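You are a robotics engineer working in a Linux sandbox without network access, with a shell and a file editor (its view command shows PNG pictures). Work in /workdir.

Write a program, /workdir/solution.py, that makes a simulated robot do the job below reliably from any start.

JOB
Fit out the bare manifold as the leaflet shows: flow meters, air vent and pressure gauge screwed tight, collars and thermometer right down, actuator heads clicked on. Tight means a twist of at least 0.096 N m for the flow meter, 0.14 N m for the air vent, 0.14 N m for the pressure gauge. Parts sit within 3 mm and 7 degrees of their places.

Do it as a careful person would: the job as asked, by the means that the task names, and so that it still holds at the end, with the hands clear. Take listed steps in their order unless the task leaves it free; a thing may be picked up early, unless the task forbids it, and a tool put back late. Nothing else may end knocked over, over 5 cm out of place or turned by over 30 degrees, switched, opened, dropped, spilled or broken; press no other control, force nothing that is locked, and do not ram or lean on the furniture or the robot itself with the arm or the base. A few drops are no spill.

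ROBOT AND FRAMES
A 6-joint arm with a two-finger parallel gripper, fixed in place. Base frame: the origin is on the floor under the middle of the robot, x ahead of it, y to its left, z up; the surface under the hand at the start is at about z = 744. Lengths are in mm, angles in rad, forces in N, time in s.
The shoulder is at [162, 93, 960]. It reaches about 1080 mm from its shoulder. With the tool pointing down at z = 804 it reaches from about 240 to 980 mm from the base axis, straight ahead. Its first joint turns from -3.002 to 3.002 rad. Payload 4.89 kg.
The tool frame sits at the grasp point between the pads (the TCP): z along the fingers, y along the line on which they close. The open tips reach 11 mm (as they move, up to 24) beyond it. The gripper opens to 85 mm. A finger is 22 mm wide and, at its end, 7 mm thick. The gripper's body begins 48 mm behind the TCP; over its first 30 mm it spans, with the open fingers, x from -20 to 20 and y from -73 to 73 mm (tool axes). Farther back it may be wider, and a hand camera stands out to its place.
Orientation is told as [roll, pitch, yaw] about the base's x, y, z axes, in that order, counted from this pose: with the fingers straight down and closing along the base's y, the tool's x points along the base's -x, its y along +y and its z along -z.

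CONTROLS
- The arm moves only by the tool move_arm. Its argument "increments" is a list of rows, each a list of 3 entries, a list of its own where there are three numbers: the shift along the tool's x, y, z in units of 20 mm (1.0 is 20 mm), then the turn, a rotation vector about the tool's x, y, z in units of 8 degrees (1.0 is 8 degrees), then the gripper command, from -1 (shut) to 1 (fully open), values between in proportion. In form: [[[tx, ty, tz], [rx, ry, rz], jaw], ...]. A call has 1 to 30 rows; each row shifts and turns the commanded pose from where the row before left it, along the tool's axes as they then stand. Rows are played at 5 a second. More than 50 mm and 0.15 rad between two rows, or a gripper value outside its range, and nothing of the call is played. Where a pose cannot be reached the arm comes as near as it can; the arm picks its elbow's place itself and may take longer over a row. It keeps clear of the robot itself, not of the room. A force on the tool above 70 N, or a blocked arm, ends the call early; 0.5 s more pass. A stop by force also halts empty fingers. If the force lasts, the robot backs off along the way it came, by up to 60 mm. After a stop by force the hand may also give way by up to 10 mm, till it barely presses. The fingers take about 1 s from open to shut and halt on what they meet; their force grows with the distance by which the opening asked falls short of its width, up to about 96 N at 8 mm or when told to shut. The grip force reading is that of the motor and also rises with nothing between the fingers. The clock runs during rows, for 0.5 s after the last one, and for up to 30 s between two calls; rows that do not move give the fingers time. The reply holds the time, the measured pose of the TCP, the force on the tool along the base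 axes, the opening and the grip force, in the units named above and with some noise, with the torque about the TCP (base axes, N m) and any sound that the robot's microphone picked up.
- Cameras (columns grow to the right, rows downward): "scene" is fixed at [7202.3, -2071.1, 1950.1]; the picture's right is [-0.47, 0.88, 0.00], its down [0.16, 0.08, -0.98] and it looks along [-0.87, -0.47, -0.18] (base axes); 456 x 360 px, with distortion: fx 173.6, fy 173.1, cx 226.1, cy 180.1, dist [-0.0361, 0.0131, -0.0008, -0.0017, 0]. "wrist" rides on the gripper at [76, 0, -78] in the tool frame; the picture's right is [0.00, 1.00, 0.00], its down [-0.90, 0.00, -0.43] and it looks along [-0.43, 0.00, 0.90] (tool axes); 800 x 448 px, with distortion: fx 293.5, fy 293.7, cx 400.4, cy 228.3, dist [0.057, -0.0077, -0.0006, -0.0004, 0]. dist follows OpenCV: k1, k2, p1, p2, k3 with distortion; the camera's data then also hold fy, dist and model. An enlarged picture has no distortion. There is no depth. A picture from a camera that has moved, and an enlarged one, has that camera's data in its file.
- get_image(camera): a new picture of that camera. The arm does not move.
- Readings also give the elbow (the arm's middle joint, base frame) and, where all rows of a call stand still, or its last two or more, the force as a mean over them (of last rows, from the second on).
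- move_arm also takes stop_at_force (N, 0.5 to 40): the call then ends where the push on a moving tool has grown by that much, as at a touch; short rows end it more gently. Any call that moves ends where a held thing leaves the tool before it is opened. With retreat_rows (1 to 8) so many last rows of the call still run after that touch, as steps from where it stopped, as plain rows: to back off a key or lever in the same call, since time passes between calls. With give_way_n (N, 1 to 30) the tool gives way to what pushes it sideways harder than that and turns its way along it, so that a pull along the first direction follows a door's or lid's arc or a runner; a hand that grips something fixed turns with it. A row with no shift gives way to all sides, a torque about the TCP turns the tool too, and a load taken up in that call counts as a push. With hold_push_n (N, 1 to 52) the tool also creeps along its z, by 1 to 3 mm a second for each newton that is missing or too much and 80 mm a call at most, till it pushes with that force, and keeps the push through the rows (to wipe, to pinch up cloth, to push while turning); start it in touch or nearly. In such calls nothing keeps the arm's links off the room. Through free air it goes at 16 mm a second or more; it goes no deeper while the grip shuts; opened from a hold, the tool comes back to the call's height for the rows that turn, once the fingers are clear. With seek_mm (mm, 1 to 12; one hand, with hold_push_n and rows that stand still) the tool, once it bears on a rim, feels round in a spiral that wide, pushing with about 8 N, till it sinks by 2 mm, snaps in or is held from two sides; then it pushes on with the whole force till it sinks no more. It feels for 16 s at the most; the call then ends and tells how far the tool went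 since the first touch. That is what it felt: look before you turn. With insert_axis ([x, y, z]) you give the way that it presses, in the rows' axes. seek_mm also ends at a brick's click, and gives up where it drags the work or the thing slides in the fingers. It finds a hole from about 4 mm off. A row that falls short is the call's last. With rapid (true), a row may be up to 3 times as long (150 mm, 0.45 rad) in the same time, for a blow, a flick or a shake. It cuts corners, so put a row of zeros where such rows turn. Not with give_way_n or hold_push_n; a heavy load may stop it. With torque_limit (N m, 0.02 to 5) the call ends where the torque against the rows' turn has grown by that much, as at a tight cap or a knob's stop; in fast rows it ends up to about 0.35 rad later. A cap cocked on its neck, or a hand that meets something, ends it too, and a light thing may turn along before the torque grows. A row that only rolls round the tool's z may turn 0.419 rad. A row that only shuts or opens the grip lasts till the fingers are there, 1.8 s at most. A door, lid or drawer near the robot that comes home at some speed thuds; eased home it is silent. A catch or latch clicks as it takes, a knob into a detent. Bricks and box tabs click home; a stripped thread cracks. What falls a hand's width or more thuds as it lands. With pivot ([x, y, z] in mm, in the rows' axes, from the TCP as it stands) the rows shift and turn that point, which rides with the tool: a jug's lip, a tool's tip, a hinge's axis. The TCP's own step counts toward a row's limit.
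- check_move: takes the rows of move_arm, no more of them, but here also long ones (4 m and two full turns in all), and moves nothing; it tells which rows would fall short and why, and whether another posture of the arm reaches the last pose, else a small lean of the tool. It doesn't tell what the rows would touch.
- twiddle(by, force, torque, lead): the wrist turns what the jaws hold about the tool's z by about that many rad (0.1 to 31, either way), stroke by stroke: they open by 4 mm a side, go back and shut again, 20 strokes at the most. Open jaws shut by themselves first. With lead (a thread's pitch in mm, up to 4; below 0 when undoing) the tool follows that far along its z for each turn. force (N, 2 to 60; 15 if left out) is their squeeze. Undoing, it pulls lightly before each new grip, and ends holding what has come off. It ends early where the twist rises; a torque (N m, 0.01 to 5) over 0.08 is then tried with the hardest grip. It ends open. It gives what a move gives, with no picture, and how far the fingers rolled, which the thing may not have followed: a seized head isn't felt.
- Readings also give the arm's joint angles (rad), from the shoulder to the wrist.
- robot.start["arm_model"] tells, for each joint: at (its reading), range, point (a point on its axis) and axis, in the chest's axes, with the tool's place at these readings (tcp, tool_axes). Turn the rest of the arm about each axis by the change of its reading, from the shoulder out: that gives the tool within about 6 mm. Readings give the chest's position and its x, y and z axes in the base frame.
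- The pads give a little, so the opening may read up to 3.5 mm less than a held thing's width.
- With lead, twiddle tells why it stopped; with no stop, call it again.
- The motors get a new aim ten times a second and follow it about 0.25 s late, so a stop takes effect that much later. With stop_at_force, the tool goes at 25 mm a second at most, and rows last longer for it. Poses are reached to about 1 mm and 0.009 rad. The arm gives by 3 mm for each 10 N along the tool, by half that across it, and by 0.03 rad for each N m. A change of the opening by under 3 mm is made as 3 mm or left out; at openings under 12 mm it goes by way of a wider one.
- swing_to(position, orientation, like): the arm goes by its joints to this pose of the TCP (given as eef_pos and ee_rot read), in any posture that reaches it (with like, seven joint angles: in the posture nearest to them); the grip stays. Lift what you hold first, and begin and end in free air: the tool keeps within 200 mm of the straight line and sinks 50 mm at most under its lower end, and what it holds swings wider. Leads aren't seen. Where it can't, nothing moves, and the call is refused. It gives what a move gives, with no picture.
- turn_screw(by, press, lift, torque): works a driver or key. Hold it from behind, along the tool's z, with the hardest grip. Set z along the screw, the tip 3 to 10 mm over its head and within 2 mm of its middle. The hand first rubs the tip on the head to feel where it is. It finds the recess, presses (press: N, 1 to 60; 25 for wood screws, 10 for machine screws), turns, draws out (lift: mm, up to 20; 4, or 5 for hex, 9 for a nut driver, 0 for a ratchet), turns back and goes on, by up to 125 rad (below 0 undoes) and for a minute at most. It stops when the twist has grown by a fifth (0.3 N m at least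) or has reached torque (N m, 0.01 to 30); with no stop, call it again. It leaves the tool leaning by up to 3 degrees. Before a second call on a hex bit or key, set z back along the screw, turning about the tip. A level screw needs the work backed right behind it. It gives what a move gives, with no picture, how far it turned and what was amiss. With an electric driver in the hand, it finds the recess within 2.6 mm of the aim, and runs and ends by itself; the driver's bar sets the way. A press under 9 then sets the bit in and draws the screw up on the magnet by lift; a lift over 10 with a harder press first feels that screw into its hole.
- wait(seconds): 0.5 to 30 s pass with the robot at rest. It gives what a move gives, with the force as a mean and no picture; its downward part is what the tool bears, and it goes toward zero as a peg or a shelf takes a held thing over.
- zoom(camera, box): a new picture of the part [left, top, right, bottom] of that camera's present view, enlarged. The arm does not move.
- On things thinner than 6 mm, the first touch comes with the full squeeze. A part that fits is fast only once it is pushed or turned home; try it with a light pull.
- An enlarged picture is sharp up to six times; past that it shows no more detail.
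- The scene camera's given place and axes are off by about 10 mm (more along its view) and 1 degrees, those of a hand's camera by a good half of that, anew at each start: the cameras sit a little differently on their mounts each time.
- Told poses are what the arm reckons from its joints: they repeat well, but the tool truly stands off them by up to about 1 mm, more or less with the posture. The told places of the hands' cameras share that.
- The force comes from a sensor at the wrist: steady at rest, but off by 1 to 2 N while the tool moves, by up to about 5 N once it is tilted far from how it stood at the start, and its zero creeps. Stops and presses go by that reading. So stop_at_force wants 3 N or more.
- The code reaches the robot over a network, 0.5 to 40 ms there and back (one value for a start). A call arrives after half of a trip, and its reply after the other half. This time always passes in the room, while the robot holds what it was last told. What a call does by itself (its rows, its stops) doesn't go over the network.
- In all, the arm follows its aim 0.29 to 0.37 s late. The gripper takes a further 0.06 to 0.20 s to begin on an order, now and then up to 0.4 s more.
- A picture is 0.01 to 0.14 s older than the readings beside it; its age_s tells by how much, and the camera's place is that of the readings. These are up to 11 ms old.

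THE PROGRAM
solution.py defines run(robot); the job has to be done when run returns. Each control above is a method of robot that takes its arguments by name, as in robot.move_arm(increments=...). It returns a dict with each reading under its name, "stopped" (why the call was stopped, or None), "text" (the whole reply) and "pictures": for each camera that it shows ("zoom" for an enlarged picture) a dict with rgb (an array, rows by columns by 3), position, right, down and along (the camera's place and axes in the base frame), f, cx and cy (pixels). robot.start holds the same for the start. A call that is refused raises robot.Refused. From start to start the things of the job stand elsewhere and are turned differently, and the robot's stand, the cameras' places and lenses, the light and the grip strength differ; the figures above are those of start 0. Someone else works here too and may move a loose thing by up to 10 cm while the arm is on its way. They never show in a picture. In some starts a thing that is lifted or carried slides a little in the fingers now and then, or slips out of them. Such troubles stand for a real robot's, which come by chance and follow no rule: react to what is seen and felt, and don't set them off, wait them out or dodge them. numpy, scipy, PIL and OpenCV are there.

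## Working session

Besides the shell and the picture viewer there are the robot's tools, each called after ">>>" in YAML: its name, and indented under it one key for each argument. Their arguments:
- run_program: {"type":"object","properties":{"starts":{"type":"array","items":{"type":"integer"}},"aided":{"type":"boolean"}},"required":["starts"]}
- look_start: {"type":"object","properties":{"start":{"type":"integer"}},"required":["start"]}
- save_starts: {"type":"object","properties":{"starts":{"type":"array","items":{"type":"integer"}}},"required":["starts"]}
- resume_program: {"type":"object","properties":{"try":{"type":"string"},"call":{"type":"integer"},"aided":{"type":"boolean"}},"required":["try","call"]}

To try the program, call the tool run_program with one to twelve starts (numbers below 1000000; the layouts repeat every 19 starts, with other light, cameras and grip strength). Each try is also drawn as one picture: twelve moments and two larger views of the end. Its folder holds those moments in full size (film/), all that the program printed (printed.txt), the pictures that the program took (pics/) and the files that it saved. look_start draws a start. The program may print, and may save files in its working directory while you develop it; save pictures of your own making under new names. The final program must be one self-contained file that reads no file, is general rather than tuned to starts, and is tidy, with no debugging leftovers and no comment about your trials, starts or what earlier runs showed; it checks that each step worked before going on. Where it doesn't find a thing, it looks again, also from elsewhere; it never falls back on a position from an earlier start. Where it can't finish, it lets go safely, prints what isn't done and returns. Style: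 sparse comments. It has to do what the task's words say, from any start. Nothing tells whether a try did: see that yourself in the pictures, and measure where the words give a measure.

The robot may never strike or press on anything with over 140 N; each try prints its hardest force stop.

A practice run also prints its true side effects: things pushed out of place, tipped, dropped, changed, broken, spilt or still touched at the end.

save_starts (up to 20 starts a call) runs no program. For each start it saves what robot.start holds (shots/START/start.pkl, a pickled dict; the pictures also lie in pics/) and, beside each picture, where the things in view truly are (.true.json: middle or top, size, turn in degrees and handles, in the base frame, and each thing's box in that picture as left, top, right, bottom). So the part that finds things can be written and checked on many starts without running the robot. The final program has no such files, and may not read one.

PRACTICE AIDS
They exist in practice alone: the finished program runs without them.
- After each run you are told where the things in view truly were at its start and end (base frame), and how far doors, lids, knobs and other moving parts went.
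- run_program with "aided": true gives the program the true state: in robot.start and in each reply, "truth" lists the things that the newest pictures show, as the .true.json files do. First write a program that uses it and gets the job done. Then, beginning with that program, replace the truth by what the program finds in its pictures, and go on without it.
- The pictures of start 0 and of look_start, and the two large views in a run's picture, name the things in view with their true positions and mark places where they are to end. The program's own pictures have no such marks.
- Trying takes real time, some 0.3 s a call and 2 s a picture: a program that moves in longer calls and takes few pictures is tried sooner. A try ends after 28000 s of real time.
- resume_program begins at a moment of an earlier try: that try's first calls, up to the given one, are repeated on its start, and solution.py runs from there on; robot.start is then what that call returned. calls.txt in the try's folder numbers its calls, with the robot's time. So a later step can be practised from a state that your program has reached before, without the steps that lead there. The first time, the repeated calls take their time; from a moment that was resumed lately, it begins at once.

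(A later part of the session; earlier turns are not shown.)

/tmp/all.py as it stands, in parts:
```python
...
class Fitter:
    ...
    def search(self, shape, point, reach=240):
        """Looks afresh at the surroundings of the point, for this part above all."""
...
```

>>> run_program:
  starts: [57,69,70,71,72,73,74,75,76,77,78,79]

```text
start 57: the program ran to its end; ended at 845 s after 561 calls; force stops 0; side effects: none; picture: runs/025_start57/film.png
truly, at the start (base frame, mm): locking collar middle [759.0, -70.0, 751.0], turned -146.0 degrees; locking collar middle [648.0, -105.0, 751.0], turned -118.0 degrees; locking collar middle [778.0, -188.0, 751.0], turned -122.0 degrees; dial thermometer middle [271.0, -448.0, 761.0], turned -123.0 degrees; flow meter middle [569.0, -132.0, 798.0], turned -126.0 degrees; actuator head middle [174.0, -582.0, 771.0], turned -125.0 degrees; flow meter middle [622.0, -170.0, 798.0], turned -126.0 degrees; actuator head middle [270.0, -631.0, 764.0], turned 125.0 degrees; flow meter middle [675.0, -209.0, 798.0], turned -126.0 degrees; actuator head middle [349.0, -690.0, 764.0], turned 132.0 degrees; air vent middle [429.0, -580.0, 798.0], turned -121.0 degrees; pressure gauge middle [368.0, -543.0, 783.0], turned -121.0 degrees; gauge block middle [368.0, -543.0, 758.0], turned -31.0 degrees; flow meter block middle [622.0, -170.0, 758.0], turned -36.0 degrees
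truly, at the end (base frame, mm): locking collar middle [572.0, -364.0, 872.0], turned 154.0 degrees; locking collar middle [503.0, -444.0, 872.0], turned 150.0 degrees; locking collar middle [537.0, -404.0, 872.0], turned -174.0 degrees; dial thermometer middle [611.0, -320.0, 863.0], turned -61.0 degrees; flow meter middle [538.0, -404.0, 880.0], turned 164.0 degrees; actuator head middle [174.0, -582.0, 771.0], turned -125.0 degrees; flow meter middle [503.0, -444.0, 880.0], turned 168.0 degrees; actuator head middle [270.0, -631.0, 764.0], turned 125.0 degrees; flow meter middle [573.0, -364.0, 880.0], turned 173.0 degrees; actuator head middle [349.0, -690.0, 764.0], turned 132.0 degrees; air vent middle [462.0, -491.0, 879.0], turned -161.0 degrees; pressure gauge middle [387.0, -430.0, 835.0], turned -162.0 degrees; leaflet middle [842.0, -442.0, 881.0], turned -154.0 degrees; flow meter block middle [622.0, -170.0, 758.0], turned -36.0 degrees
279 pick the part has left the fingers
548 inspect no place to look at the part from
Stopped: no place to look at the part from
Not done: actuator head, actuator head, actuator head
fitted 9 cpu 108 MB 264

start 69: the program ran to its end; ended at 1114 s after 702 calls; force stops 0; side effects: none; picture: runs/025_start69/film.png
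truly, at the start (base frame, mm): locking collar middle [599.0, -61.0, 757.0], turned -121.0 degrees; locking collar middle [664.0, -238.0, 757.0], turned -144.0 degrees; locking collar middle [688.0, -163.0, 757.0], turned -159.0 degrees; dial thermometer middle [163.0, -398.0, 774.0], turned 42.0 degrees; flow meter middle [534.0, -80.0, 805.0], turned -148.0 degrees; actuator head middle [41.0, -527.0, 770.0], turned -76.0 degrees; flow meter middle [568.0, -137.0, 805.0], turned -148.0 degrees; actuator head middle [129.0, -570.0, 770.0], turned 84.0 degrees; flow meter middle [603.0, -193.0, 805.0], turned -148.0 degrees; actuator head middle [182.0, -638.0, 770.0], turned -111.0 degrees; air vent middle [261.0, -517.0, 804.0], turned -131.0 degrees; pressure gauge middle [206.0, -470.0, 789.0], turned -131.0 degrees; gauge block middle [206.0, -470.0, 764.0], turned -41.0 degrees
truly, at the end (base frame, mm): locking collar middle [459.0, -410.0, 879.0], turned 153.0 degrees; locking collar middle [417.0, -443.0, 879.0], turned 158.0 degrees; locking collar middle [500.0, -375.0, 879.0], turned 159.0 degrees; dial thermometer middle [544.0, -338.0, 869.0], turned 82.0 degrees; flow meter middle [417.0, -444.0, 887.0], turned -95.0 degrees; actuator head middle [396.0, -335.0, 853.0], turned 101.0 degrees; flow meter middle [458.0, -410.0, 887.0], turned 85.0 degrees; actuator head middle [355.0, -368.0, 854.0], turned -121.0 degrees; flow meter middle [499.0, -375.0, 887.0], turned 91.0 degrees; actuator head middle [437.0, -301.0, 853.0], turned 71.0 degrees; air vent middle [369.0, -485.0, 886.0], turned 137.0 degrees; pressure gauge middle [303.0, -412.0, 842.0], turned 136.0 degrees; flow meter block middle [568.0, -137.0, 764.0], turned -59.0 degrees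; leaflet middle [757.0, -483.0, 889.0], turned -165.0 degrees; gauge block middle [206.0, -470.0, 764.0], turned -41.0 degrees
219 enter the part does not go in
The manifold is fitted out.
fitted 12 cpu 88 MB 260

start 70: the program ran to its end; ended at 950 s after 636 calls; force stops 0; side effects: none; picture: runs/025_start70/film.png
truly, at the start (base frame, mm): locking collar middle [815.0, -223.0, 740.0], turned -119.0 degrees; locking collar middle [756.0, -237.0, 740.0], turned -152.0 degrees; locking collar middle [855.0, -297.0, 740.0], turned -150.0 degrees; dial thermometer middle [268.0, -618.0, 752.0], turned 8.0 degrees; flow meter middle [670.0, -237.0, 787.0], turned -157.0 degrees; actuator head middle [176.0, -652.0, 760.0], turned -127.0 degrees; flow meter middle [694.0, -296.0, 787.0], turned -157.0 degrees; actuator head middle [322.0, -707.0, 753.0], turned 45.0 degrees; flow meter middle [719.0, -355.0, 787.0], turned -157.0 degrees; actuator head middle [254.0, -772.0, 753.0], turned -82.0 degrees; air vent middle [367.0, -647.0, 786.0], turned -141.0 degrees; pressure gauge middle [323.0, -593.0, 772.0], turned -141.0 degrees; flow meter block middle [694.0, -296.0, 748.0], turned -67.0 degrees
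truly, at the end (base frame, mm): locking collar middle [556.0, -532.0, 859.0], turned -178.0 degrees; locking collar middle [515.0, -565.0, 859.0], turned 148.0 degrees; locking collar middle [595.0, -498.0, 859.0], turned 156.0 degrees; dial thermometer middle [639.0, -463.0, 850.0], turned 113.0 degrees; flow meter middle [515.0, -564.0, 866.0], turned 112.0 degrees; actuator head middle [496.0, -459.0, 834.0], turned -102.0 degrees; flow meter middle [595.0, -498.0, 866.0], turned 120.0 degrees; actuator head middle [536.0, -426.0, 834.0], turned 21.0 degrees; flow meter middle [555.0, -531.0, 866.0], turned 119.0 degrees; actuator head middle [455.0, -492.0, 834.0], turned -143.0 degrees; air vent middle [468.0, -603.0, 865.0], turned 164.0 degrees; pressure gauge middle [405.0, -533.0, 823.0], turned 163.0 degrees; flow meter block middle [694.0, -296.0, 748.0], turned -67.0 degrees; gauge block middle [323.0, -593.0, 748.0], turned -51.0 degrees; leaflet middle [843.0, -616.0, 868.0], turned -165.0 degrees
514 pick stopped in row 6: the held thing left the to
The manifold is fitted out.
fitted 12 cpu 88 MB 268

start 71: the program ran to its end; ended at 1251 s after 898 calls; force stops 0; side effects: mf head1 on the floor; picture: runs/025_start71/film.png
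truly, at the start (base frame, mm): locking collar middle [728.0, -71.0, 754.0], turned -129.0 degrees; locking collar middle [734.0, -144.0, 754.0], turned -109.0 degrees; locking collar middle [828.0, -172.0, 754.0], turned -115.0 degrees; dial thermometer middle [331.0, -501.0, 766.0], turned 132.0 degrees; flow meter middle [621.0, -164.0, 805.0], turned -125.0 degrees; actuator head middle [217.0, -505.0, 768.0], turned 62.0 degrees; flow meter middle [679.0, -204.0, 805.0], turned -125.0 degrees; actuator head middle [226.0, -612.0, 768.0], turned -54.0 degrees; flow meter middle [737.0, -245.0, 805.0], turned -125.0 degrees; actuator head middle [314.0, -724.0, 768.0], turned 174.0 degrees; air vent middle [423.0, -649.0, 804.0], turned -124.0 degrees; pressure gauge middle [359.0, -606.0, 789.0], turned -124.0 degrees; gauge block middle [359.0, -606.0, 762.0], turned -34.0 degrees
truly, at the end (base frame, mm): locking collar middle [556.0, -425.0, 885.0], turned 169.0 degrees; locking collar middle [515.0, -466.0, 885.0], turned -171.0 degrees; locking collar middle [597.0, -384.0, 885.0], turned -166.0 degrees; dial thermometer middle [641.0, -341.0, 875.0], turned -89.0 degrees; flow meter middle [515.0, -466.0, 893.0], turned -40.0 degrees; actuator head middle [442.0, -392.0, 857.0], turned -136.0 degrees; flow meter middle [556.0, -425.0, 893.0], turned -33.0 degrees; actuator head middle [100.0, -759.0, 35.0], turned 121.0 degrees; flow meter middle [597.0, -385.0, 893.0], turned -30.0 degrees; actuator head middle [482.0, -351.0, 857.0], turned 113.0 degrees; air vent middle [467.0, -513.0, 892.0], turned 3.0 degrees; pressure gauge middle [391.0, -442.0, 845.0], turned -4.0 degrees; flow meter block middle [679.0, -204.0, 762.0], turned -35.0 degrees
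644 pick the part is no longer where it was
691 pick stopped in row 6: the held thing left the to
896 fit_part the part is nowhere to be seen
Stopped: the part is nowhere to be seen
Not done: actuator head
fitted 11 cpu 131 MB 279

start 72: the program ran to its end; ended at 1092 s after 744 calls; force stops 0; side effects: mf head2 on the floor; picture: runs/025_start72/film.png
truly, at the start (base frame, mm): locking collar middle [847.0, -54.0, 739.0], turned -157.0 degrees; locking collar middle [907.0, -104.0, 739.0], turned -129.0 degrees; dial thermometer middle [485.0, -488.0, 752.0], turned -41.0 degrees; actuator head middle [330.0, -564.0, 753.0], turned -74.0 degrees; flow meter middle [749.0, -102.0, 791.0], turned -119.0 degrees; actuator head middle [464.0, -690.0, 753.0], turned 10.0 degrees; flow meter middle [811.0, -137.0, 791.0], turned -119.0 degrees; actuator head middle [647.0, -661.0, 753.0], turned 121.0 degrees; air vent middle [471.0, -551.0, 790.0], turned -135.0 degrees; pressure gauge middle [417.0, -496.0, 774.0], turned -135.0 degrees; gauge block middle [417.0, -496.0, 747.0], turned -45.0 degrees
truly, at the end (base frame, mm): locking collar middle [713.0, -321.0, 870.0], turned 167.0 degrees; locking collar middle [677.0, -366.0, 870.0], turned 149.0 degrees; locking collar middle [641.0, -411.0, 870.0], turned 175.0 degrees; dial thermometer middle [752.0, -272.0, 860.0], turned 74.0 degrees; flow meter middle [642.0, -411.0, 878.0], turned 79.0 degrees; actuator head middle [560.0, -346.0, 842.0], turned -152.0 degrees; flow meter middle [713.0, -321.0, 878.0], turned 92.0 degrees; actuator head middle [596.0, -302.0, 842.0], turned 48.0 degrees; flow meter middle [678.0, -366.0, 878.0], turned 78.0 degrees; pressure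 gauge middle [516.0, -403.0, 830.0], turned 100.0 degrees; flow meter block middle [749.0, -102.0, 747.0], turned -30.0 degrees; leaflet middle [989.0, -361.0, 867.0], turned -153.0 degrees; leaflet middle [1257.0, -88.0, 867.0], turned 142.0 degrees
524 bring stopped in row 7: the held thing left the to
742 fit_part the part is nowhere to be seen
Stopped: the part is nowhere to be seen
Not done: actuator head
fitted 11 cpu 115 MB 269

start 73: the program ran to its end; ended at 992 s after 636 calls; force stops 0; side effects: none; picture: runs/025_start73/film.png
truly, at the start (base frame, mm): locking collar middle [628.0, -17.0, 750.0], turned -107.0 degrees; locking collar middle [712.0, -136.0, 750.0], turned -167.0 degrees; locking collar middle [737.0, -196.0, 750.0], turned -139.0 degrees; dial thermometer middle [321.0, -312.0, 761.0], turned -158.0 degrees; flow meter middle [554.0, -156.0, 796.0], turned -126.0 degrees; actuator head middle [106.0, -441.0, 762.0], turned -58.0 degrees; flow meter middle [606.0, -193.0, 796.0], turned -126.0 degrees; actuator head middle [236.0, -576.0, 762.0], turned 44.0 degrees; flow meter middle [657.0, -230.0, 796.0], turned -126.0 degrees; actuator head middle [360.0, -652.0, 769.0], turned -119.0 degrees; air vent middle [321.0, -555.0, 795.0], turned -132.0 degrees; pressure gauge middle [270.0, -508.0, 781.0], turned -132.0 degrees; gauge block middle [270.0, -508.0, 757.0], turned -42.0 degrees
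truly, at the end (base frame, mm): locking collar middle [528.0, -367.0, 868.0], turned -170.0 degrees; locking collar middle [452.0, -436.0, 868.0], turned 120.0 degrees; locking collar middle [489.0, -401.0, 868.0], turned 149.0 degrees; dial thermometer middle [569.0, -329.0, 858.0], turned -174.0 degrees; flow meter middle [451.0, -436.0, 875.0], turned 18.0 degrees; actuator head middle [426.0, -332.0, 842.0], turned -143.0 degrees; flow meter middle [489.0, -401.0, 875.0], turned 14.0 degrees; actuator head middle [464.0, -297.0, 842.0], turned 52.0 degrees; flow meter middle [527.0, -367.0, 875.0], turned 32.0 degrees; actuator head middle [388.0, -367.0, 843.0], turned -146.0 degrees; air vent middle [406.0, -477.0, 874.0], turned 50.0 degrees; pressure gauge middle [341.0, -410.0, 832.0], turned 47.0 degrees; flow meter block middle [606.0, -193.0, 757.0], turned -36.0 degrees; leaflet middle [737.0, -465.0, 872.0], turned -156.0 degrees
348 pick the part has left the fingers
The manifold is fitted out.
fitted 12 cpu 87 MB 262

start 74: the program ran to its end; ended at 901 s after 601 calls; force stops 0; side effects: none; picture: runs/025_start74/film.png
truly, at the start (base frame, mm): locking collar middle [738.0, -173.0, 749.0], turned -105.0 degrees; locking collar middle [763.0, -262.0, 749.0], turned -168.0 degrees; locking collar middle [832.0, -286.0, 749.0], turned -144.0 degrees; dial thermometer middle [277.0, -554.0, 759.0], turned -97.0 degrees; flow meter middle [626.0, -235.0, 801.0], turned -133.0 degrees; actuator head middle [136.0, -645.0, 764.0], turned 175.0 degrees; flow meter middle [678.0, -283.0, 801.0], turned -133.0 degrees; actuator head middle [182.0, -760.0, 764.0], turned 111.0 degrees; flow meter middle [729.0, -332.0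, 801.0], turned -133.0 degrees; actuator head middle [288.0, -916.0, 764.0], turned -84.0 degrees; air vent middle [354.0, -703.0, 800.0], turned -139.0 degrees; pressure gauge middle [304.0, -644.0, 784.0], turned -139.0 degrees; gauge block middle [304.0, -644.0, 758.0], turned -49.0 degrees
truly, at the end (base frame, mm): locking collar middle [578.0, -492.0, 881.0], turned -163.0 degrees; locking collar middle [490.0, -566.0, 881.0], turned 103.0 degrees; locking collar middle [534.0, -528.0, 881.0], turned 160.0 degrees; dial thermometer middle [625.0, -451.0, 870.0], turned -1.0 degrees; flow meter middle [491.0, -566.0, 889.0], turned 120.0 degrees; actuator head middle [467.0, -449.0, 852.0], turned 121.0 degrees; flow meter middle [534.0, -529.0, 889.0], turned 127.0 degrees; actuator head middle [510.0, -412.0, 852.0], turned 66.0 degrees; flow meter middle [578.0, -491.0, 889.0], turned 134.0 degrees; actuator head middle [423.0, -487.0, 852.0], turned -130.0 degrees; air vent middle [439.0, -610.0, 888.0], turned 152.0 degrees; pressure gauge middle [369.0, -534.0, 841.0], turned 134.0 degrees; flow meter block middle [678.0, -283.0, 758.0], turned -43.0 degrees; leaflet middle [820.0, -604.0, 879.0], turned -159.0 degrees
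The manifold is fitted out.
fitted 12 cpu 83 MB 264

start 75: the program ran to its end; ended at 917 s after 629 calls; force stops 0; side effects: none; picture: runs/025_start75/film.png
truly, at the start (base frame, mm): locking collar middle [696.0, -130.0, 753.0], turned -119.0 degrees; locking collar middle [786.0, -200.0, 753.0], turned -110.0 degrees; locking collar middle [779.0, -293.0, 753.0], turned -133.0 degrees; dial thermometer middle [266.0, -552.0, 770.0], turned -128.0 degrees; flow meter middle [627.0, -147.0, 800.0], turned -149.0 degrees; actuator head middle [161.0, -530.0, 766.0], turned 86.0 degrees; flow meter middle [660.0, -202.0, 800.0], turned -149.0 degrees; actuator head middle [274.0, -739.0, 766.0], turned -116.0 degrees; flow meter middle [693.0, -257.0, 800.0], turned -149.0 degrees; actuator head middle [525.0, -709.0, 766.0], turned 93.0 degrees; air vent middle [376.0, -638.0, 799.0], turned -128.0 degrees; pressure gauge middle [321.0, -595.0, 784.0], turned -128.0 degrees; gauge block middle [321.0, -595.0, 760.0], turned -38.0 degrees
truly, at the end (base frame, mm): locking collar middle [510.0, -496.0, 872.0], turned 155.0 degrees; locking collar middle [586.0, -425.0, 872.0], turned -163.0 degrees; locking collar middle [549.0, -461.0, 872.0], turned 179.0 degrees; dial thermometer middle [628.0, -388.0, 862.0], turned -51.0 degrees; flow meter middle [586.0, -426.0, 879.0], turned 28.0 degrees; actuator head middle [522.0, -357.0, 846.0], turned 101.0 degrees; flow meter middle [510.0, -496.0, 879.0], turned 34.0 degrees; actuator head middle [484.0, -392.0, 846.0], turned 126.0 degrees; flow meter middle [548.0, -461.0, 879.0], turned 32.0 degrees; actuator head middle [447.0, -427.0, 846.0], turned -159.0 degrees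; air vent middle [465.0, -538.0, 878.0], turned 76.0 degrees; pressure gauge middle [398.0, -471.0, 835.0], turned 81.0 degrees; flow meter block middle [660.0, -202.0, 760.0], turned -59.0 degrees
The manifold is fitted out.
fitted 12 cpu 83 MB 257

start 76: the program ran to its end; ended at 880 s after 582 calls; force stops 0; side effects: none; picture: runs/025_start76/film.png
truly, at the start (base frame, mm): locking collar middle [759.0, -70.0, 751.0], turned -146.0 degrees; locking collar middle [648.0, -105.0, 751.0], turned -118.0 degrees; locking collar middle [778.0, -188.0, 751.0], turned -122.0 degrees; dial thermometer middle [231.0, -456.0, 762.0], turned -57.0 degrees; flow meter middle [569.0, -132.0, 798.0], turned -126.0 degrees; actuator head middle [174.0, -582.0, 771.0], turned -125.0 degrees; flow meter middle [622.0, -170.0, 798.0], turned -126.0 degrees; actuator head middle [270.0, -631.0, 764.0], turned 125.0 degrees; flow meter middle [675.0, -209.0, 798.0], turned -126.0 degrees; actuator head middle [349.0, -690.0, 764.0], turned 132.0 degrees; air vent middle [429.0, -580.0, 798.0], turned -121.0 degrees; pressure gauge middle [368.0, -543.0, 783.0], turned -121.0 degrees; gauge block middle [368.0, -543.0, 758.0], turned -31.0 degrees
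truly, at the end (base frame, mm): locking collar middle [573.0, -363.0, 872.0], turned 158.0 degrees; locking collar middle [503.0, -444.0, 872.0], turned 150.0 degrees; locking collar middle [538.0, -404.0, 872.0], turned -175.0 degrees; dial thermometer middle [610.0, -320.0, 863.0], turned 39.0 degrees; flow meter middle [503.0, -444.0, 880.0], turned 159.0 degrees; actuator head middle [465.0, -340.0, 846.0], turned -88.0 degrees; flow meter middle [573.0, -364.0, 880.0], turned 155.0 degrees; actuator head middle [431.0, -380.0, 846.0], turned -161.0 degrees; flow meter middle [538.0, -404.0, 880.0], turned 168.0 degrees; actuator head middle [500.0, -300.0, 846.0], turned 74.0 degrees; air vent middle [462.0, -491.0, 879.0], turned -160.0 degrees; pressure gauge middle [387.0, -430.0, 835.0], turned -162.0 degrees; flow meter block middle [622.0, -170.0, 758.0], turned -36.0 degrees; leaflet middle [842.0, -442.0, 881.0], turned -154.0 degrees; gauge block middle [368.0, -543.0, 758.0], turned -31.0 degrees
The manifold is fitted out.
fitted 12 cpu 82 MB 267

start 77: the program ran to its end; ended at 996 s after 643 calls; force stops 0; side effects: none; picture: runs/025_start77/film.png
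truly, at the start (base frame, mm): locking collar middle [614.0, 51.0, 754.0], turned 65.0 degrees; locking collar middle [713.0, -26.0, 754.0], turned -118.0 degrees; locking collar middle [789.0, -118.0, 754.0], turned -140.0 degrees; dial thermometer middle [271.0, -355.0, 766.0], turned -37.0 degrees; flow meter middle [612.0, -58.0, 803.0], turned -133.0 degrees; actuator head middle [246.0, -507.0, 768.0], turned 51.0 degrees; flow meter middle [661.0, -103.0, 803.0], turned -133.0 degrees; actuator head middle [246.0, -640.0, 767.0], turned 20.0 degrees; flow meter middle [709.0, -148.0, 803.0], turned -133.0 degrees; actuator head middle [412.0, -646.0, 768.0], turned -38.0 degrees; air vent middle [423.0, -537.0, 802.0], turned -130.0 degrees; pressure gauge middle [368.0, -491.0, 787.0], turned -130.0 degrees; flow meter block middle [661.0, -103.0, 762.0], turned -43.0 degrees
truly, at the end (base frame, mm): locking collar middle [603.0, -288.0, 877.0], turned 14.0 degrees; locking collar middle [569.0, -329.0, 877.0], turned -174.0 degrees; locking collar middle [536.0, -371.0, 877.0], turned 163.0 degrees; dial thermometer middle [639.0, -242.0, 867.0], turned 39.0 degrees; flow meter middle [536.0, -371.0, 884.0], turned 129.0 degrees; actuator head middle [527.0, -226.0, 851.0], turned 49.0 degrees; flow meter middle [569.0, -329.0, 884.0], turned 121.0 degrees; actuator head middle [493.0, -268.0, 851.0], turned 145.0 degrees; flow meter middle [603.0, -287.0, 884.0], turned 109.0 degrees; actuator head middle [460.0, -310.0, 851.0], turned -124.0 degrees; air vent middle [497.0, -420.0, 883.0], turned 166.0 degrees; pressure gauge middle [418.0, -363.0, 840.0], turned 163.0 degrees; flow meter block middle [661.0, -103.0, 762.0], turned -43.0 degrees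; gauge block middle [368.0, -491.0, 762.0], turned -40.0 degrees; leaflet middle [879.0, -330.0, 875.0], turned -152.0 degrees
The manifold is fitted out.
fitted 12 cpu 81 MB 258

start 78: the program ran to its end; ended at 1005 s after 683 calls; force stops 0; side effects: none; picture: runs/025_start78/film.png
truly, at the start (base frame, mm): locking collar middle [759.0, -128.0, 741.0], turned -36.0 degrees; locking collar middle [715.0, -100.0, 741.0], turned -102.0 degrees; locking collar middle [896.0, -206.0, 741.0], turned 156.0 degrees; dial thermometer middle [265.0, -579.0, 753.0], turned -30.0 degrees; flow meter middle [658.0, -156.0, 789.0], turned -150.0 degrees; actuator head middle [271.0, -664.0, 761.0], turned -141.0 degrees; flow meter middle [691.0, -213.0, 789.0], turned -150.0 degrees; actuator head middle [369.0, -685.0, 754.0], turned -73.0 degrees; flow meter middle [724.0, -271.0, 789.0], turned -150.0 degrees; actuator head middle [513.0, -848.0, 754.0], turned 20.0 degrees; air vent middle [413.0, -613.0, 788.0], turned -152.0 degrees; pressure gauge middle [379.0, -549.0, 774.0], turned -152.0 degrees
truly, at the end (base frame, mm): locking collar middle [625.0, -471.0, 864.0], turned -93.0 degrees; locking collar middle [589.0, -511.0, 864.0], turned -165.0 degrees; locking collar middle [661.0, -430.0, 864.0], turned 102.0 degrees; dial thermometer middle [699.0, -385.0, 854.0], turned -28.0 degrees; flow meter middle [590.0, -511.0, 871.0], turned -148.0 degrees; actuator head middle [516.0, -446.0, 838.0], turned 121.0 degrees; flow meter middle [625.0, -470.0, 871.0], turned -146.0 degrees; actuator head middle [587.0, -366.0, 838.0], turned 88.0 degrees; flow meter middle [660.0, -430.0, 871.0], turned -138.0 degrees;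 actuator head middle [552.0, -406.0, 838.0], turned -126.0 degrees; air vent middle [548.0, -558.0, 870.0], turned -117.0 degrees; pressure gauge middle [472.0, -497.0, 826.0], turned -121.0 degrees; flow meter block middle [691.0, -213.0, 749.0], turned -60.0 degrees; leaflet middle [912.0, -502.0, 870.0], turned -152.0 degrees; gauge block middle [379.0, -549.0, 749.0], turned -62.0 degrees
574 pick stopped in row 6: the held thing left the to
The manifold is fitted out.
fitted 12 cpu 87 MB 273

start 79: the program ran to its end; ended at 346 s after 240 calls; force stops 0; side effects: none; picture: runs/025_start79/film.png
truly, at the start (base frame, mm): locking collar middle [705.0, 34.0, 742.0], turned -172.0 degrees; locking collar middle [729.0, -69.0, 742.0], turned -120.0 degrees; locking collar middle [822.0, -98.0, 742.0], turned -131.0 degrees; dial thermometer middle [267.0, -317.0, 755.0], turned 38.0 degrees; flow meter middle [627.0, -82.0, 794.0], turned -137.0 degrees; actuator head middle [206.0, -410.0, 756.0], turned -97.0 degrees; flow meter middle [676.0, -134.0, 794.0], turned -137.0 degrees; actuator head middle [255.0, -495.0, 756.0], turned 119.0 degrees; flow meter middle [724.0, -185.0, 794.0], turned -137.0 degrees; actuator head middle [347.0, -626.0, 756.0], turned -9.0 degrees; air vent middle [441.0, -561.0, 793.0], turned -132.0 degrees; pressure gauge middle [384.0, -509.0, 777.0], turned -132.0 degrees; gauge block middle [384.0, -509.0, 751.0], turned -42.0 degrees
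truly, at the end (base frame, mm): locking collar middle [705.0, 34.0, 742.0], turned -172.0 degrees; locking collar middle [752.0, -149.0, 742.0], turned 25.0 degrees; locking collar middle [822.0, -98.0, 742.0], turned -131.0 degrees; dial thermometer middle [267.0, -317.0, 755.0], turned 38.0 degrees; flow meter middle [600.0, -304.0, 882.0], turned 165.0 degrees; actuator head middle [206.0, -410.0, 756.0], turned -97.0 degrees; flow meter middle [678.0, -131.0, 794.0], turned -135.0 degrees; actuator head middle [255.0, -495.0, 756.0], turned 119.0 degrees; flow meter middle [707.0, -67.0, 747.0], turned 39.0 degrees; actuator head middle [347.0, -626.0, 756.0], turned -9.0 degrees; air vent middle [441.0, -561.0, 793.0], turned -132.0 degrees; pressure gauge middle [384.0, -509.0, 777.0], turned -132.0 degrees; flow meter block middle [678.0, -132.0, 751.0], turned -45.0 degrees
136 bring stopped in row 12: the held thing left the t
181 lay_down the arm fell short of its pose
Stopped: the arm fell short of its pose
Not done: flow meter, flow meter, collar, collar, collar, air vent, pressure gauge, thermometer, actuator head, actuator head, actuator head
fitted 1 cpu 66 MB 272
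```

```bash
cd /workdir/dev && cat > slips.py <<'EOF'
import re,glob,sys,numpy as np
np.set_printoptions(precision=1,suppress=True)
vec=lambda s:np.array(re.split('[ ,]+',s.strip()),float)
rows=[]
for f in sorted(glob.glob('/workdir/runs/0*/log.txt')):
    run=f.split('/')[3]
    if int(run[:3])<14: continue
    Ls=open(f).read().split('\n'); body=None
    for i,l in enumerate(Ls):
        m=re.search(r'inspect \[<(\w+) \[(.*?)\] lean (\d+) az (\S+)',l)
        if m: body=m; st=0; continue
        if body and 'stop_a=7' in l and st==0:
            g=re.search(r'mv 1 \[(.*?)\].*gap (\S+) (\d+)',Ls[i+1]); st=1
            if not g or float(g[2])<3 or int(g[3])<5: continue
            t0=float(Ls[i+2].split()[1]); out=''
            for k in Ls[i+2:]:
                if 'left the tool' in k and ' mv ' in k: out='SLIP %s call+%d t+%.0f'%(re.search(r'row \d+',k)[0],int(k.split()[0])-int(Ls[i+1].split()[0]),float(k.split()[1])-t0); break
                if '> enter' in k or 'TD' in k or 'DROP' in k or 'stop_a=4' in k: out='td' if 'TD' in k or 'DROP' in k else 'ok'; break
            rows.append((run,int(l.split()[0]),body[1],int(body[3]),vec(g[1])-vec(body[2]),float(g[2]),int(g[3]),out))
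from collections import Counter
print(Counter((r[2],r[7][:4]) for r in rows))
for r in rows:
    if 'SLIP' in r[7]: print(*r, 'dist %.1f'%np.linalg.norm(r[4]))
d=[np.linalg.norm(r[4]) for r in rows if r[2]=='head' and r[7]=='ok']; print(np.percentile(d,[5,25,50,75,95]))
EOF
python slips.py
```

```text
Counter({('meter', 'ok'): 161, ('head', 'ok'): 139, ('collar', 'ok'): 133, ('thermometer', 'ok'): 59, ('vent', 'ok'): 51, ('gauge', 'ok'): 50, ('meter', 'td'): 26, ('head', 'td'): 17, ('vent', 'td'): 15, ('collar', 'td'): 14, ('thermometer', 'td'): 14, ('gauge', 'td'): 13, ('head', 'SLIP'): 10, ('collar', 'SLIP'): 2, ('meter', 'SLIP'): 2})
014_start53 293 collar 0 [ 0.  -0.2 20. ] 32.3 30 SLIP row 19 call+3 t+2 dist 20.0
014_start55 333 collar 0 [ 0.   0.  19.9] 31.9 22 SLIP row 6 call+1 t+0 dist 19.9
017_start53 578 head 90 [5.8 1.9 4.7] 42.2 61 SLIP row 11 call+3 t+2 dist 7.7
019_start56 978 head 180 [ 7.2 -6.9  8. ] 38.4 82 SLIP row 28 call+3 t+2 dist 12.8
019_start56 1019 head 90 [-10.6   1.2   8.3] 38.4 89 SLIP row 16 call+3 t+2 dist 13.5
024_start38 204 meter 95 [-20.9   4.4  18.1] 36.1 49 SLIP row 17 call+5 t+9 dist 28.0
024_start43 991 head 90 [6.1 2.4 5.2] 40.5 55 SLIP row 6 call+1 t+0 dist 8.4
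024_start56 974 head 89 [ 8.6 -3.8 10.5] 38.4 88 SLIP row 5 call+1 t+0 dist 14.1
024_start59 1069 head 0 [-0.3 -0.1 16.8] 39.8 20 SLIP row 9 call+3 t+2 dist 16.8
025_start70 512 head 89 [5.8 0.8 5.4] 38.4 33 SLIP row 6 call+1 t+0 dist 8.0
025_start71 689 head 92 [7.4 6.6 9.2] 42.8 38 SLIP row 6 call+1 t+0 dist 13.5
025_start72 520 head 89 [-4.5 -3.7  4.4] 42.2 75 SLIP row 7 call+3 t+2 dist 7.3
025_start78 572 head 0 [-0.5 -0.9 16.1] 39.7 25 SLIP row 6 call+1 t+0 dist 16.1
025_start79 132 meter 0 [ 0.7  0.  11.2] 21.6 55 SLIP row 12 call+3 t+2 dist 11.2
[ 7.3  8.4 13.3 16.3 17.2]
```

```bash
cd /workdir; F='pic|^ *[0-9]+ +[0-9.]+ +<[a-z]'; ./lg 025_start79 128 200 "$F" | cut -c1-190 | grep -v "gap 85" | head -40; echo; ./lg 025_start57 535 561 "$F" | cut -c1-170 | head -24; echo;  ./lg 025_start69 205 232 "$F" | cut -c1-220
```

```text
 129 212.7 mv 4 [724.6, -184.9, 858.7] q6 -0.48 F [-0.8 0.7 -0.2] Tz 0.02 gap 42.8 0
 132 218.5 mv 15 stop_a=7 [725.0, -185.1, 804.4] q6 -0.48 F [-0.9 0.4 -0.9] Tz 0.02 gap 42.8 0
 133 222.2 mv 1 [725.0, -185.1, 804.4] q6 -0.48 F [-1.1 0.3 -1.3] Tz 0.03 gap 21.6 55
 134 223.8 mv 6 [724.9, -184.9, 844.2] q6 -0.48 F [0.2 1.5 -2.1] Tz 0.02 gap 21.6 55
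 134 225.6 > bring 
 136 225.6 mv 25 [521.6, -233.5, 924.5] q6 -1.46 F [-0.8 1.1 -1.1] Tz 0.02 gap 0.0 38 heard: thud SIR 12: the held thing left the tool
 136 228.5 !! bring SIR 12: the held thing left the tool; the commanded pose is now the measured one
 136 228.5 > recover 
 137 228.5 mv 1 [521.5, -233.8, 924.3] q6 -1.46 F [-0.6 1.6 0.2] Tz 0.02 gap 8.0 0
 139 229.5 mv 8 [520.8, -233.3, 989.7] q6 -1.46 F [-0.2 0.7 -0.4] Tz -0.01 gap 8.0 0
 139 231.7 > search [flow meter [521.6 -233.5 924.5]]
 157 250.2 short row 2, 3 (row 2: the arm can't take that pose from this posture; short by 10.0 mm and 0.035 rad; no clear posture reaches the last pose from here; it 
 158 250.2 short row 2, 3 (row 2: the arm can't take that pose from this posture; short by 7.0 mm and 0.017 rad; no clear posture reaches the last pose from here; it d
 159 250.2 short row 3, 4 (row 3: the arm can't take that pose from this posture; short by 9.0 mm and 0.017 rad; no clear posture reaches the last pose from here; it d
 171 264.6 < inspect [<meter [645.4 -200.5 764.2] lean 95 az 36 s0.57> [V29 V30]]
 173 264.6 mv 15 [638.9, -204.7, 834.7] q6 0.28 F [-0.6 1. 0.1] Tz 0.02 gap 82.5 0
 176 277.0 mv 15 stop_a=7 [642.2, -201.8, 780.4] q6 0.29 F [-0.3 0.5 -0.7] Tz 0.03 gap 82.5 0
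 177 280.6 mv 1 [646.9, -199.6, 791.8] q6 0.28 F [5.7 6.4 14.2] Tz 0.07 gap 42.8 20 SIR 1: the held thing left the tool
 178 282.2 mv 4 [641.2, -203.1, 814.5] q6 0.29 F [-0.2 0.4 1.1] Tz 0.02 gap 25.6 40
 178 283.6 > lay_down 
 180 283.6 mv 15 [680.7, -26.9, 794.6] q6 -0.34 F [-1.9 1.7 14.9] Tz 0.03 gap 25.6 55
 181 287.4 mv 2 [681.2, -27.4, 794.3] q6 -0.35 F [-2.3 -0.2 29.1] Tz 0.03 gap 25.6 54
 181 288.4 !! lay_down the arm fell short of its pose
 181 288.4 > recover 
 182 288.4 mv 5 [678.8, -25.5, 805.5] q6 -0.35 F [-0.4 0.3 -1.3] Tz 0.01 gap 25.6 55
 183 290.0 mv 3 [681.9, -28.4, 820.0] q6 -0.35 F [-0.3 0.2 -2.5] Tz 0.0 gap 25.6 55
 183 291.2 > lay_down 
 185 291.2 mv 3 [680.4, -26.3, 793.7] q6 -0.35 F [-1.8 0.6 12.5] Tz 0.04 gap 25.6 54
 186 292.5 mv 2 [680.8, -27.0, 793.5] q6 -0.34 F [-3.1 0.5 27.4] Tz 0.05 gap 25.6 55
 186 293.5 !! lay_down the arm fell short of its pose
 186 293.5 > recover 
 187 293.5 mv 5 [679.6, -26.2, 807.0] q6 -0.34 F [-0.6 1.1 -2.3] Tz 0.0 gap 25.6 54
 188 295.1 mv 3 [681.1, -26.8, 818.0] q6 -0.34 F [-0.1 0.5 -2.7] Tz 0.0 gap 25.6 55
 188 296.3 > lay_down 
 190 296.3 mv 3 [680.0, -26.6, 793.4] q6 -0.35 F [-1.8 3.1 10.6] Tz 0.07 gap 25.6 55
 191 297.7 mv 2 [681.2, -27.0, 793.2] q6 -0.36 F [-3.7 2.4 22.6] Tz 0.01 gap 25.6 55
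 191 298.7 !! lay_down the arm fell short of its pose
 191 298.7 > recover 
 192 298.7 mv 5 [679.6, -26.8, 807.8] q6 -0.35 F [-0.4 1.2 -2. ] Tz 0.01 gap 25.6 55
 193 300.3 mv 3 [681.9, -27.1, 818.6] q6 -0.35 F [-0.1 0. -1.9] Tz 0.03 gap 25.6 55

 535 786.1 < find_in_hand <thermometer [609.3 -320.9 900.4] lean 1 az 10 s0.73>
 535 786.1 > enter 
 536 786.1 mv 23 stop_a=5 [622.7, -319.4, 904.1] q6 -0.34 F [1.1 -0.2 0.7] Tz 0.24 gap 33.3 42 SIR 12: FORCE
 537 789.2 mv 2 [623.0, -319.7, 903.8] q6 -0.34 F [4. 1.5 4.6] Tz 0.26 gap 33.3 42
 538 790.3 mv 2 [623.0, -319.3, 903.3] q6 -0.34 F [3.4 0.4 4.2] Tz 0.24 gap 33.3 42
 539 791.3 mv 4 hold_p=9 seek_m=2 [623.9, -319.1, 882.5] q6 -0.33 F [0.4 0.3 0.1] Tz 0.33 gap 33.3 42 the tool went since the first touch: [0.7, -0.1, -20.4] SIR 4: it sa
 539 794.9 > push_home 
 540 794.9 mv 2 [623.9, -319.1, 882.5] q6 -0.33 F [-0.8 -0.1 5.6] Tz 0.29 gap 33.3 42
 541 795.9 mv 3 [623.8, -319.0, 882.6] q6 -0.33 F [4.1 -1.2 16.7] Tz 0.31 gap 33.3 42
 542 797.2 mv 3 [623.9, -319.0, 882.5] q6 -0.33 F [-0.7 -0.1 8.6] Tz 0.29 gap 33.3 42
 543 798.4 mv 2 [623.9, -319.0, 882.5] q6 -0.33 F [-0.5 0.1 6.3] Tz 0.31 gap 33.3 42
 544 799.4 mv 1 [623.9, -319.1, 882.5] q6 -0.33 F [0. -0.3 0.3] Tz 0.29 gap 40.5 0
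 546 800.9 mv 8 [649.4, -318.6, 931.4] q6 -0.32 F [-0.5 -0.3 0.2] Tz 0.28 gap 40.5 0
 546 803.2 < finish True
 548 804.2 < seen_over -3.19
 548 804.2 > fit_part [actuator head 7]
 548 804.2 !! inspect no place to look at the part from
 548 804.2 > recover 
 549 804.2 mv 1 [649.4, -318.6, 931.4] q6 -0.32 F [-0.4 -0.5 0.1] Tz 0.26 gap 40.5 0
 549 807.5 !! inspect no place to look at the part from
 549 807.5 > recover 
 550 807.5 mv 1 [649.4, -318.6, 931.4] q6 -0.32 F [-0.6 -0.1 0.1] Tz 0.31 gap 40.5 0
 550 810.6 !! inspect no place to look at the part from
 550 810.6 > recover 

 205 325.8 mv 24 [418.5, -445.7, 923.2] q6 0.18 F [1.4 -0.4 0. ] Tz 0.02 gap 20.0 76
 207 332.6 < find_in_hand <meter [418. -443.7 908.3] lean 1 az 117 s0.55>
 207 332.6 > enter 
 208 332.6 mv 15 stop_a=5 [417.9, -445.4, 910.0] q6 0.18 F [-2.2 2.3 -0.5] Tz 0.01 gap 20.0 76 SIR 9: FORCE
 209 335.0 mv 3 [418.0, -445.7, 909.5] q6 0.18 F [-1. -0.1 0.1] Tz -0.01 gap 20.0 75
 210 336.4 mv 3 [418.0, -445.4, 908.9] q6 0.18 F [-1.1 0.1 5. ] Tz 0.0 gap 20.0 76
 211 337.7 mv 4 hold_p=9 seek_m=2 [416.6, -443.9, 908.6] q6 0.15 F [-3.2 -1.8 8.5] Tz 0.0 gap 20.0 76 the tool went since the first touch: [-1.7, 1.2, -0.3]
 212 354.6 mv 7 stop_a=5 [416.6, -443.9, 908.3] q6 0.14 F [-0.7 -0.1 -0.1] Tz 0.0 gap 20.0 76 SIR 3: FORCE
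 213 355.8 mv 3 [416.7, -444.0, 908.2] q6 0.14 F [-3.1 -1.9 6.6] Tz 0.0 gap 20.0 76
 214 357.1 mv 2 [416.6, -444.1, 908.3] q6 0.14 F [-0.7 -0.4 9.7] Tz 0.01 gap 20.0 76
 215 358.2 mv 4 hold_p=9 seek_m=4 [415.7, -445.3, 908.6] q6 0.13 F [0.5 0.8 1.4] Tz 0.01 gap 20.0 76 the tool went since the first touch: [-0.7, -0.9, 0.1] SIR 4: it sank
 216 364.0 mv 7 stop_a=5 [415.7, -445.2, 908.6] q6 0.13 F [-0.3 -0.1 1.2] Tz 0.02 gap 20.0 76 SIR 3: FORCE
 217 365.2 mv 3 [415.7, -445.2, 908.5] q6 0.13 F [-0.8 0.7 5.5] Tz 0.02 gap 20.0 76
 218 366.5 mv 2 [415.8, -445.3, 908.5] q6 0.13 F [-1. 1.9 10. ] Tz 0.01 gap 20.0 76
 219 367.6 mv 4 hold_p=9 seek_m=4 [415.7, -443.4, 908.5] q6 0.13 F [0. -0.1 2.2] Tz 0.0 gap 20.0 76 the tool went since the first touch: [-0.2, 1.9, 0.3] SIR 4: it sank a
 219 373.5 !! enter the part does not go in
 219 373.5 > recover 
 220 373.5 mv 5 [415.5, -443.7, 933.1] q6 0.13 F [-0.5 0.1 -0.1] Tz 0.0 gap 20.0 76
 220 375.2 > bring 
 222 375.2 mv 2 [418.9, -445.0, 924.0] q6 0.18 F [-0.1 0.9 0.1] Tz 0.02 gap 20.0 76
 224 377.4 < find_in_hand <meter [418.3 -442.9 909.5] lean 2 az 112 s0.37>
 224 377.4 > enter 
 225 377.4 mv 15 stop_a=5 [418.9, -445.1, 911.4] q6 0.18 F [-0.4 1.2 -0.2] Tz 0.01 gap 20.0 76 SIR 9: FORCE
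 226 379.9 mv 3 [418.8, -445.0, 909.5] q6 0.18 F [-0.8 -0.4 0.2] Tz 0.01 gap 20.0 76
 227 381.2 mv 3 [417.6, -444.9, 908.3] q6 0.18 F [-3.3 2.6 4.6] Tz 0.01 gap 20.0 76
 228 382.6 mv 4 hold_p=9 seek_m=2 [417.5, -444.7, 908.2] q6 0.18 F [0.5 -0.9 0.5] Tz 0.01 gap 20.0 75 the tool went since the first touch: [-0.1, 0.2, -0.1] SIR 4: it san
 229 390.8 mv 7 stop_a=5 [417.5, -444.7, 908.2] q6 0.18 F [0. -1.4 0.8] Tz 0.01 gap 20.0 76 SIR 4: FORCE
 230 392.1 mv 3 [417.5, -444.7, 908.2] q6 0.18 F [-0.6 -0.1 7.8] Tz 0.01 gap 20.0 75
 231 393.4 mv 2 [417.5, -444.7, 908.2] q6 0.18 F [-0.4 -0.4 7.5] Tz 0.01 gap 20.0 76
 232 394.5 mv 4 hold_p=9 seek_m=4 [417.4, -444.6, 908.2] q6 0.18 F [0.8 -1.4 0.4] Tz 0.01 gap 20.0 76 the tool went since the first touch: [-0.1, 0.1, 0.0] SIR 4: it sank
```

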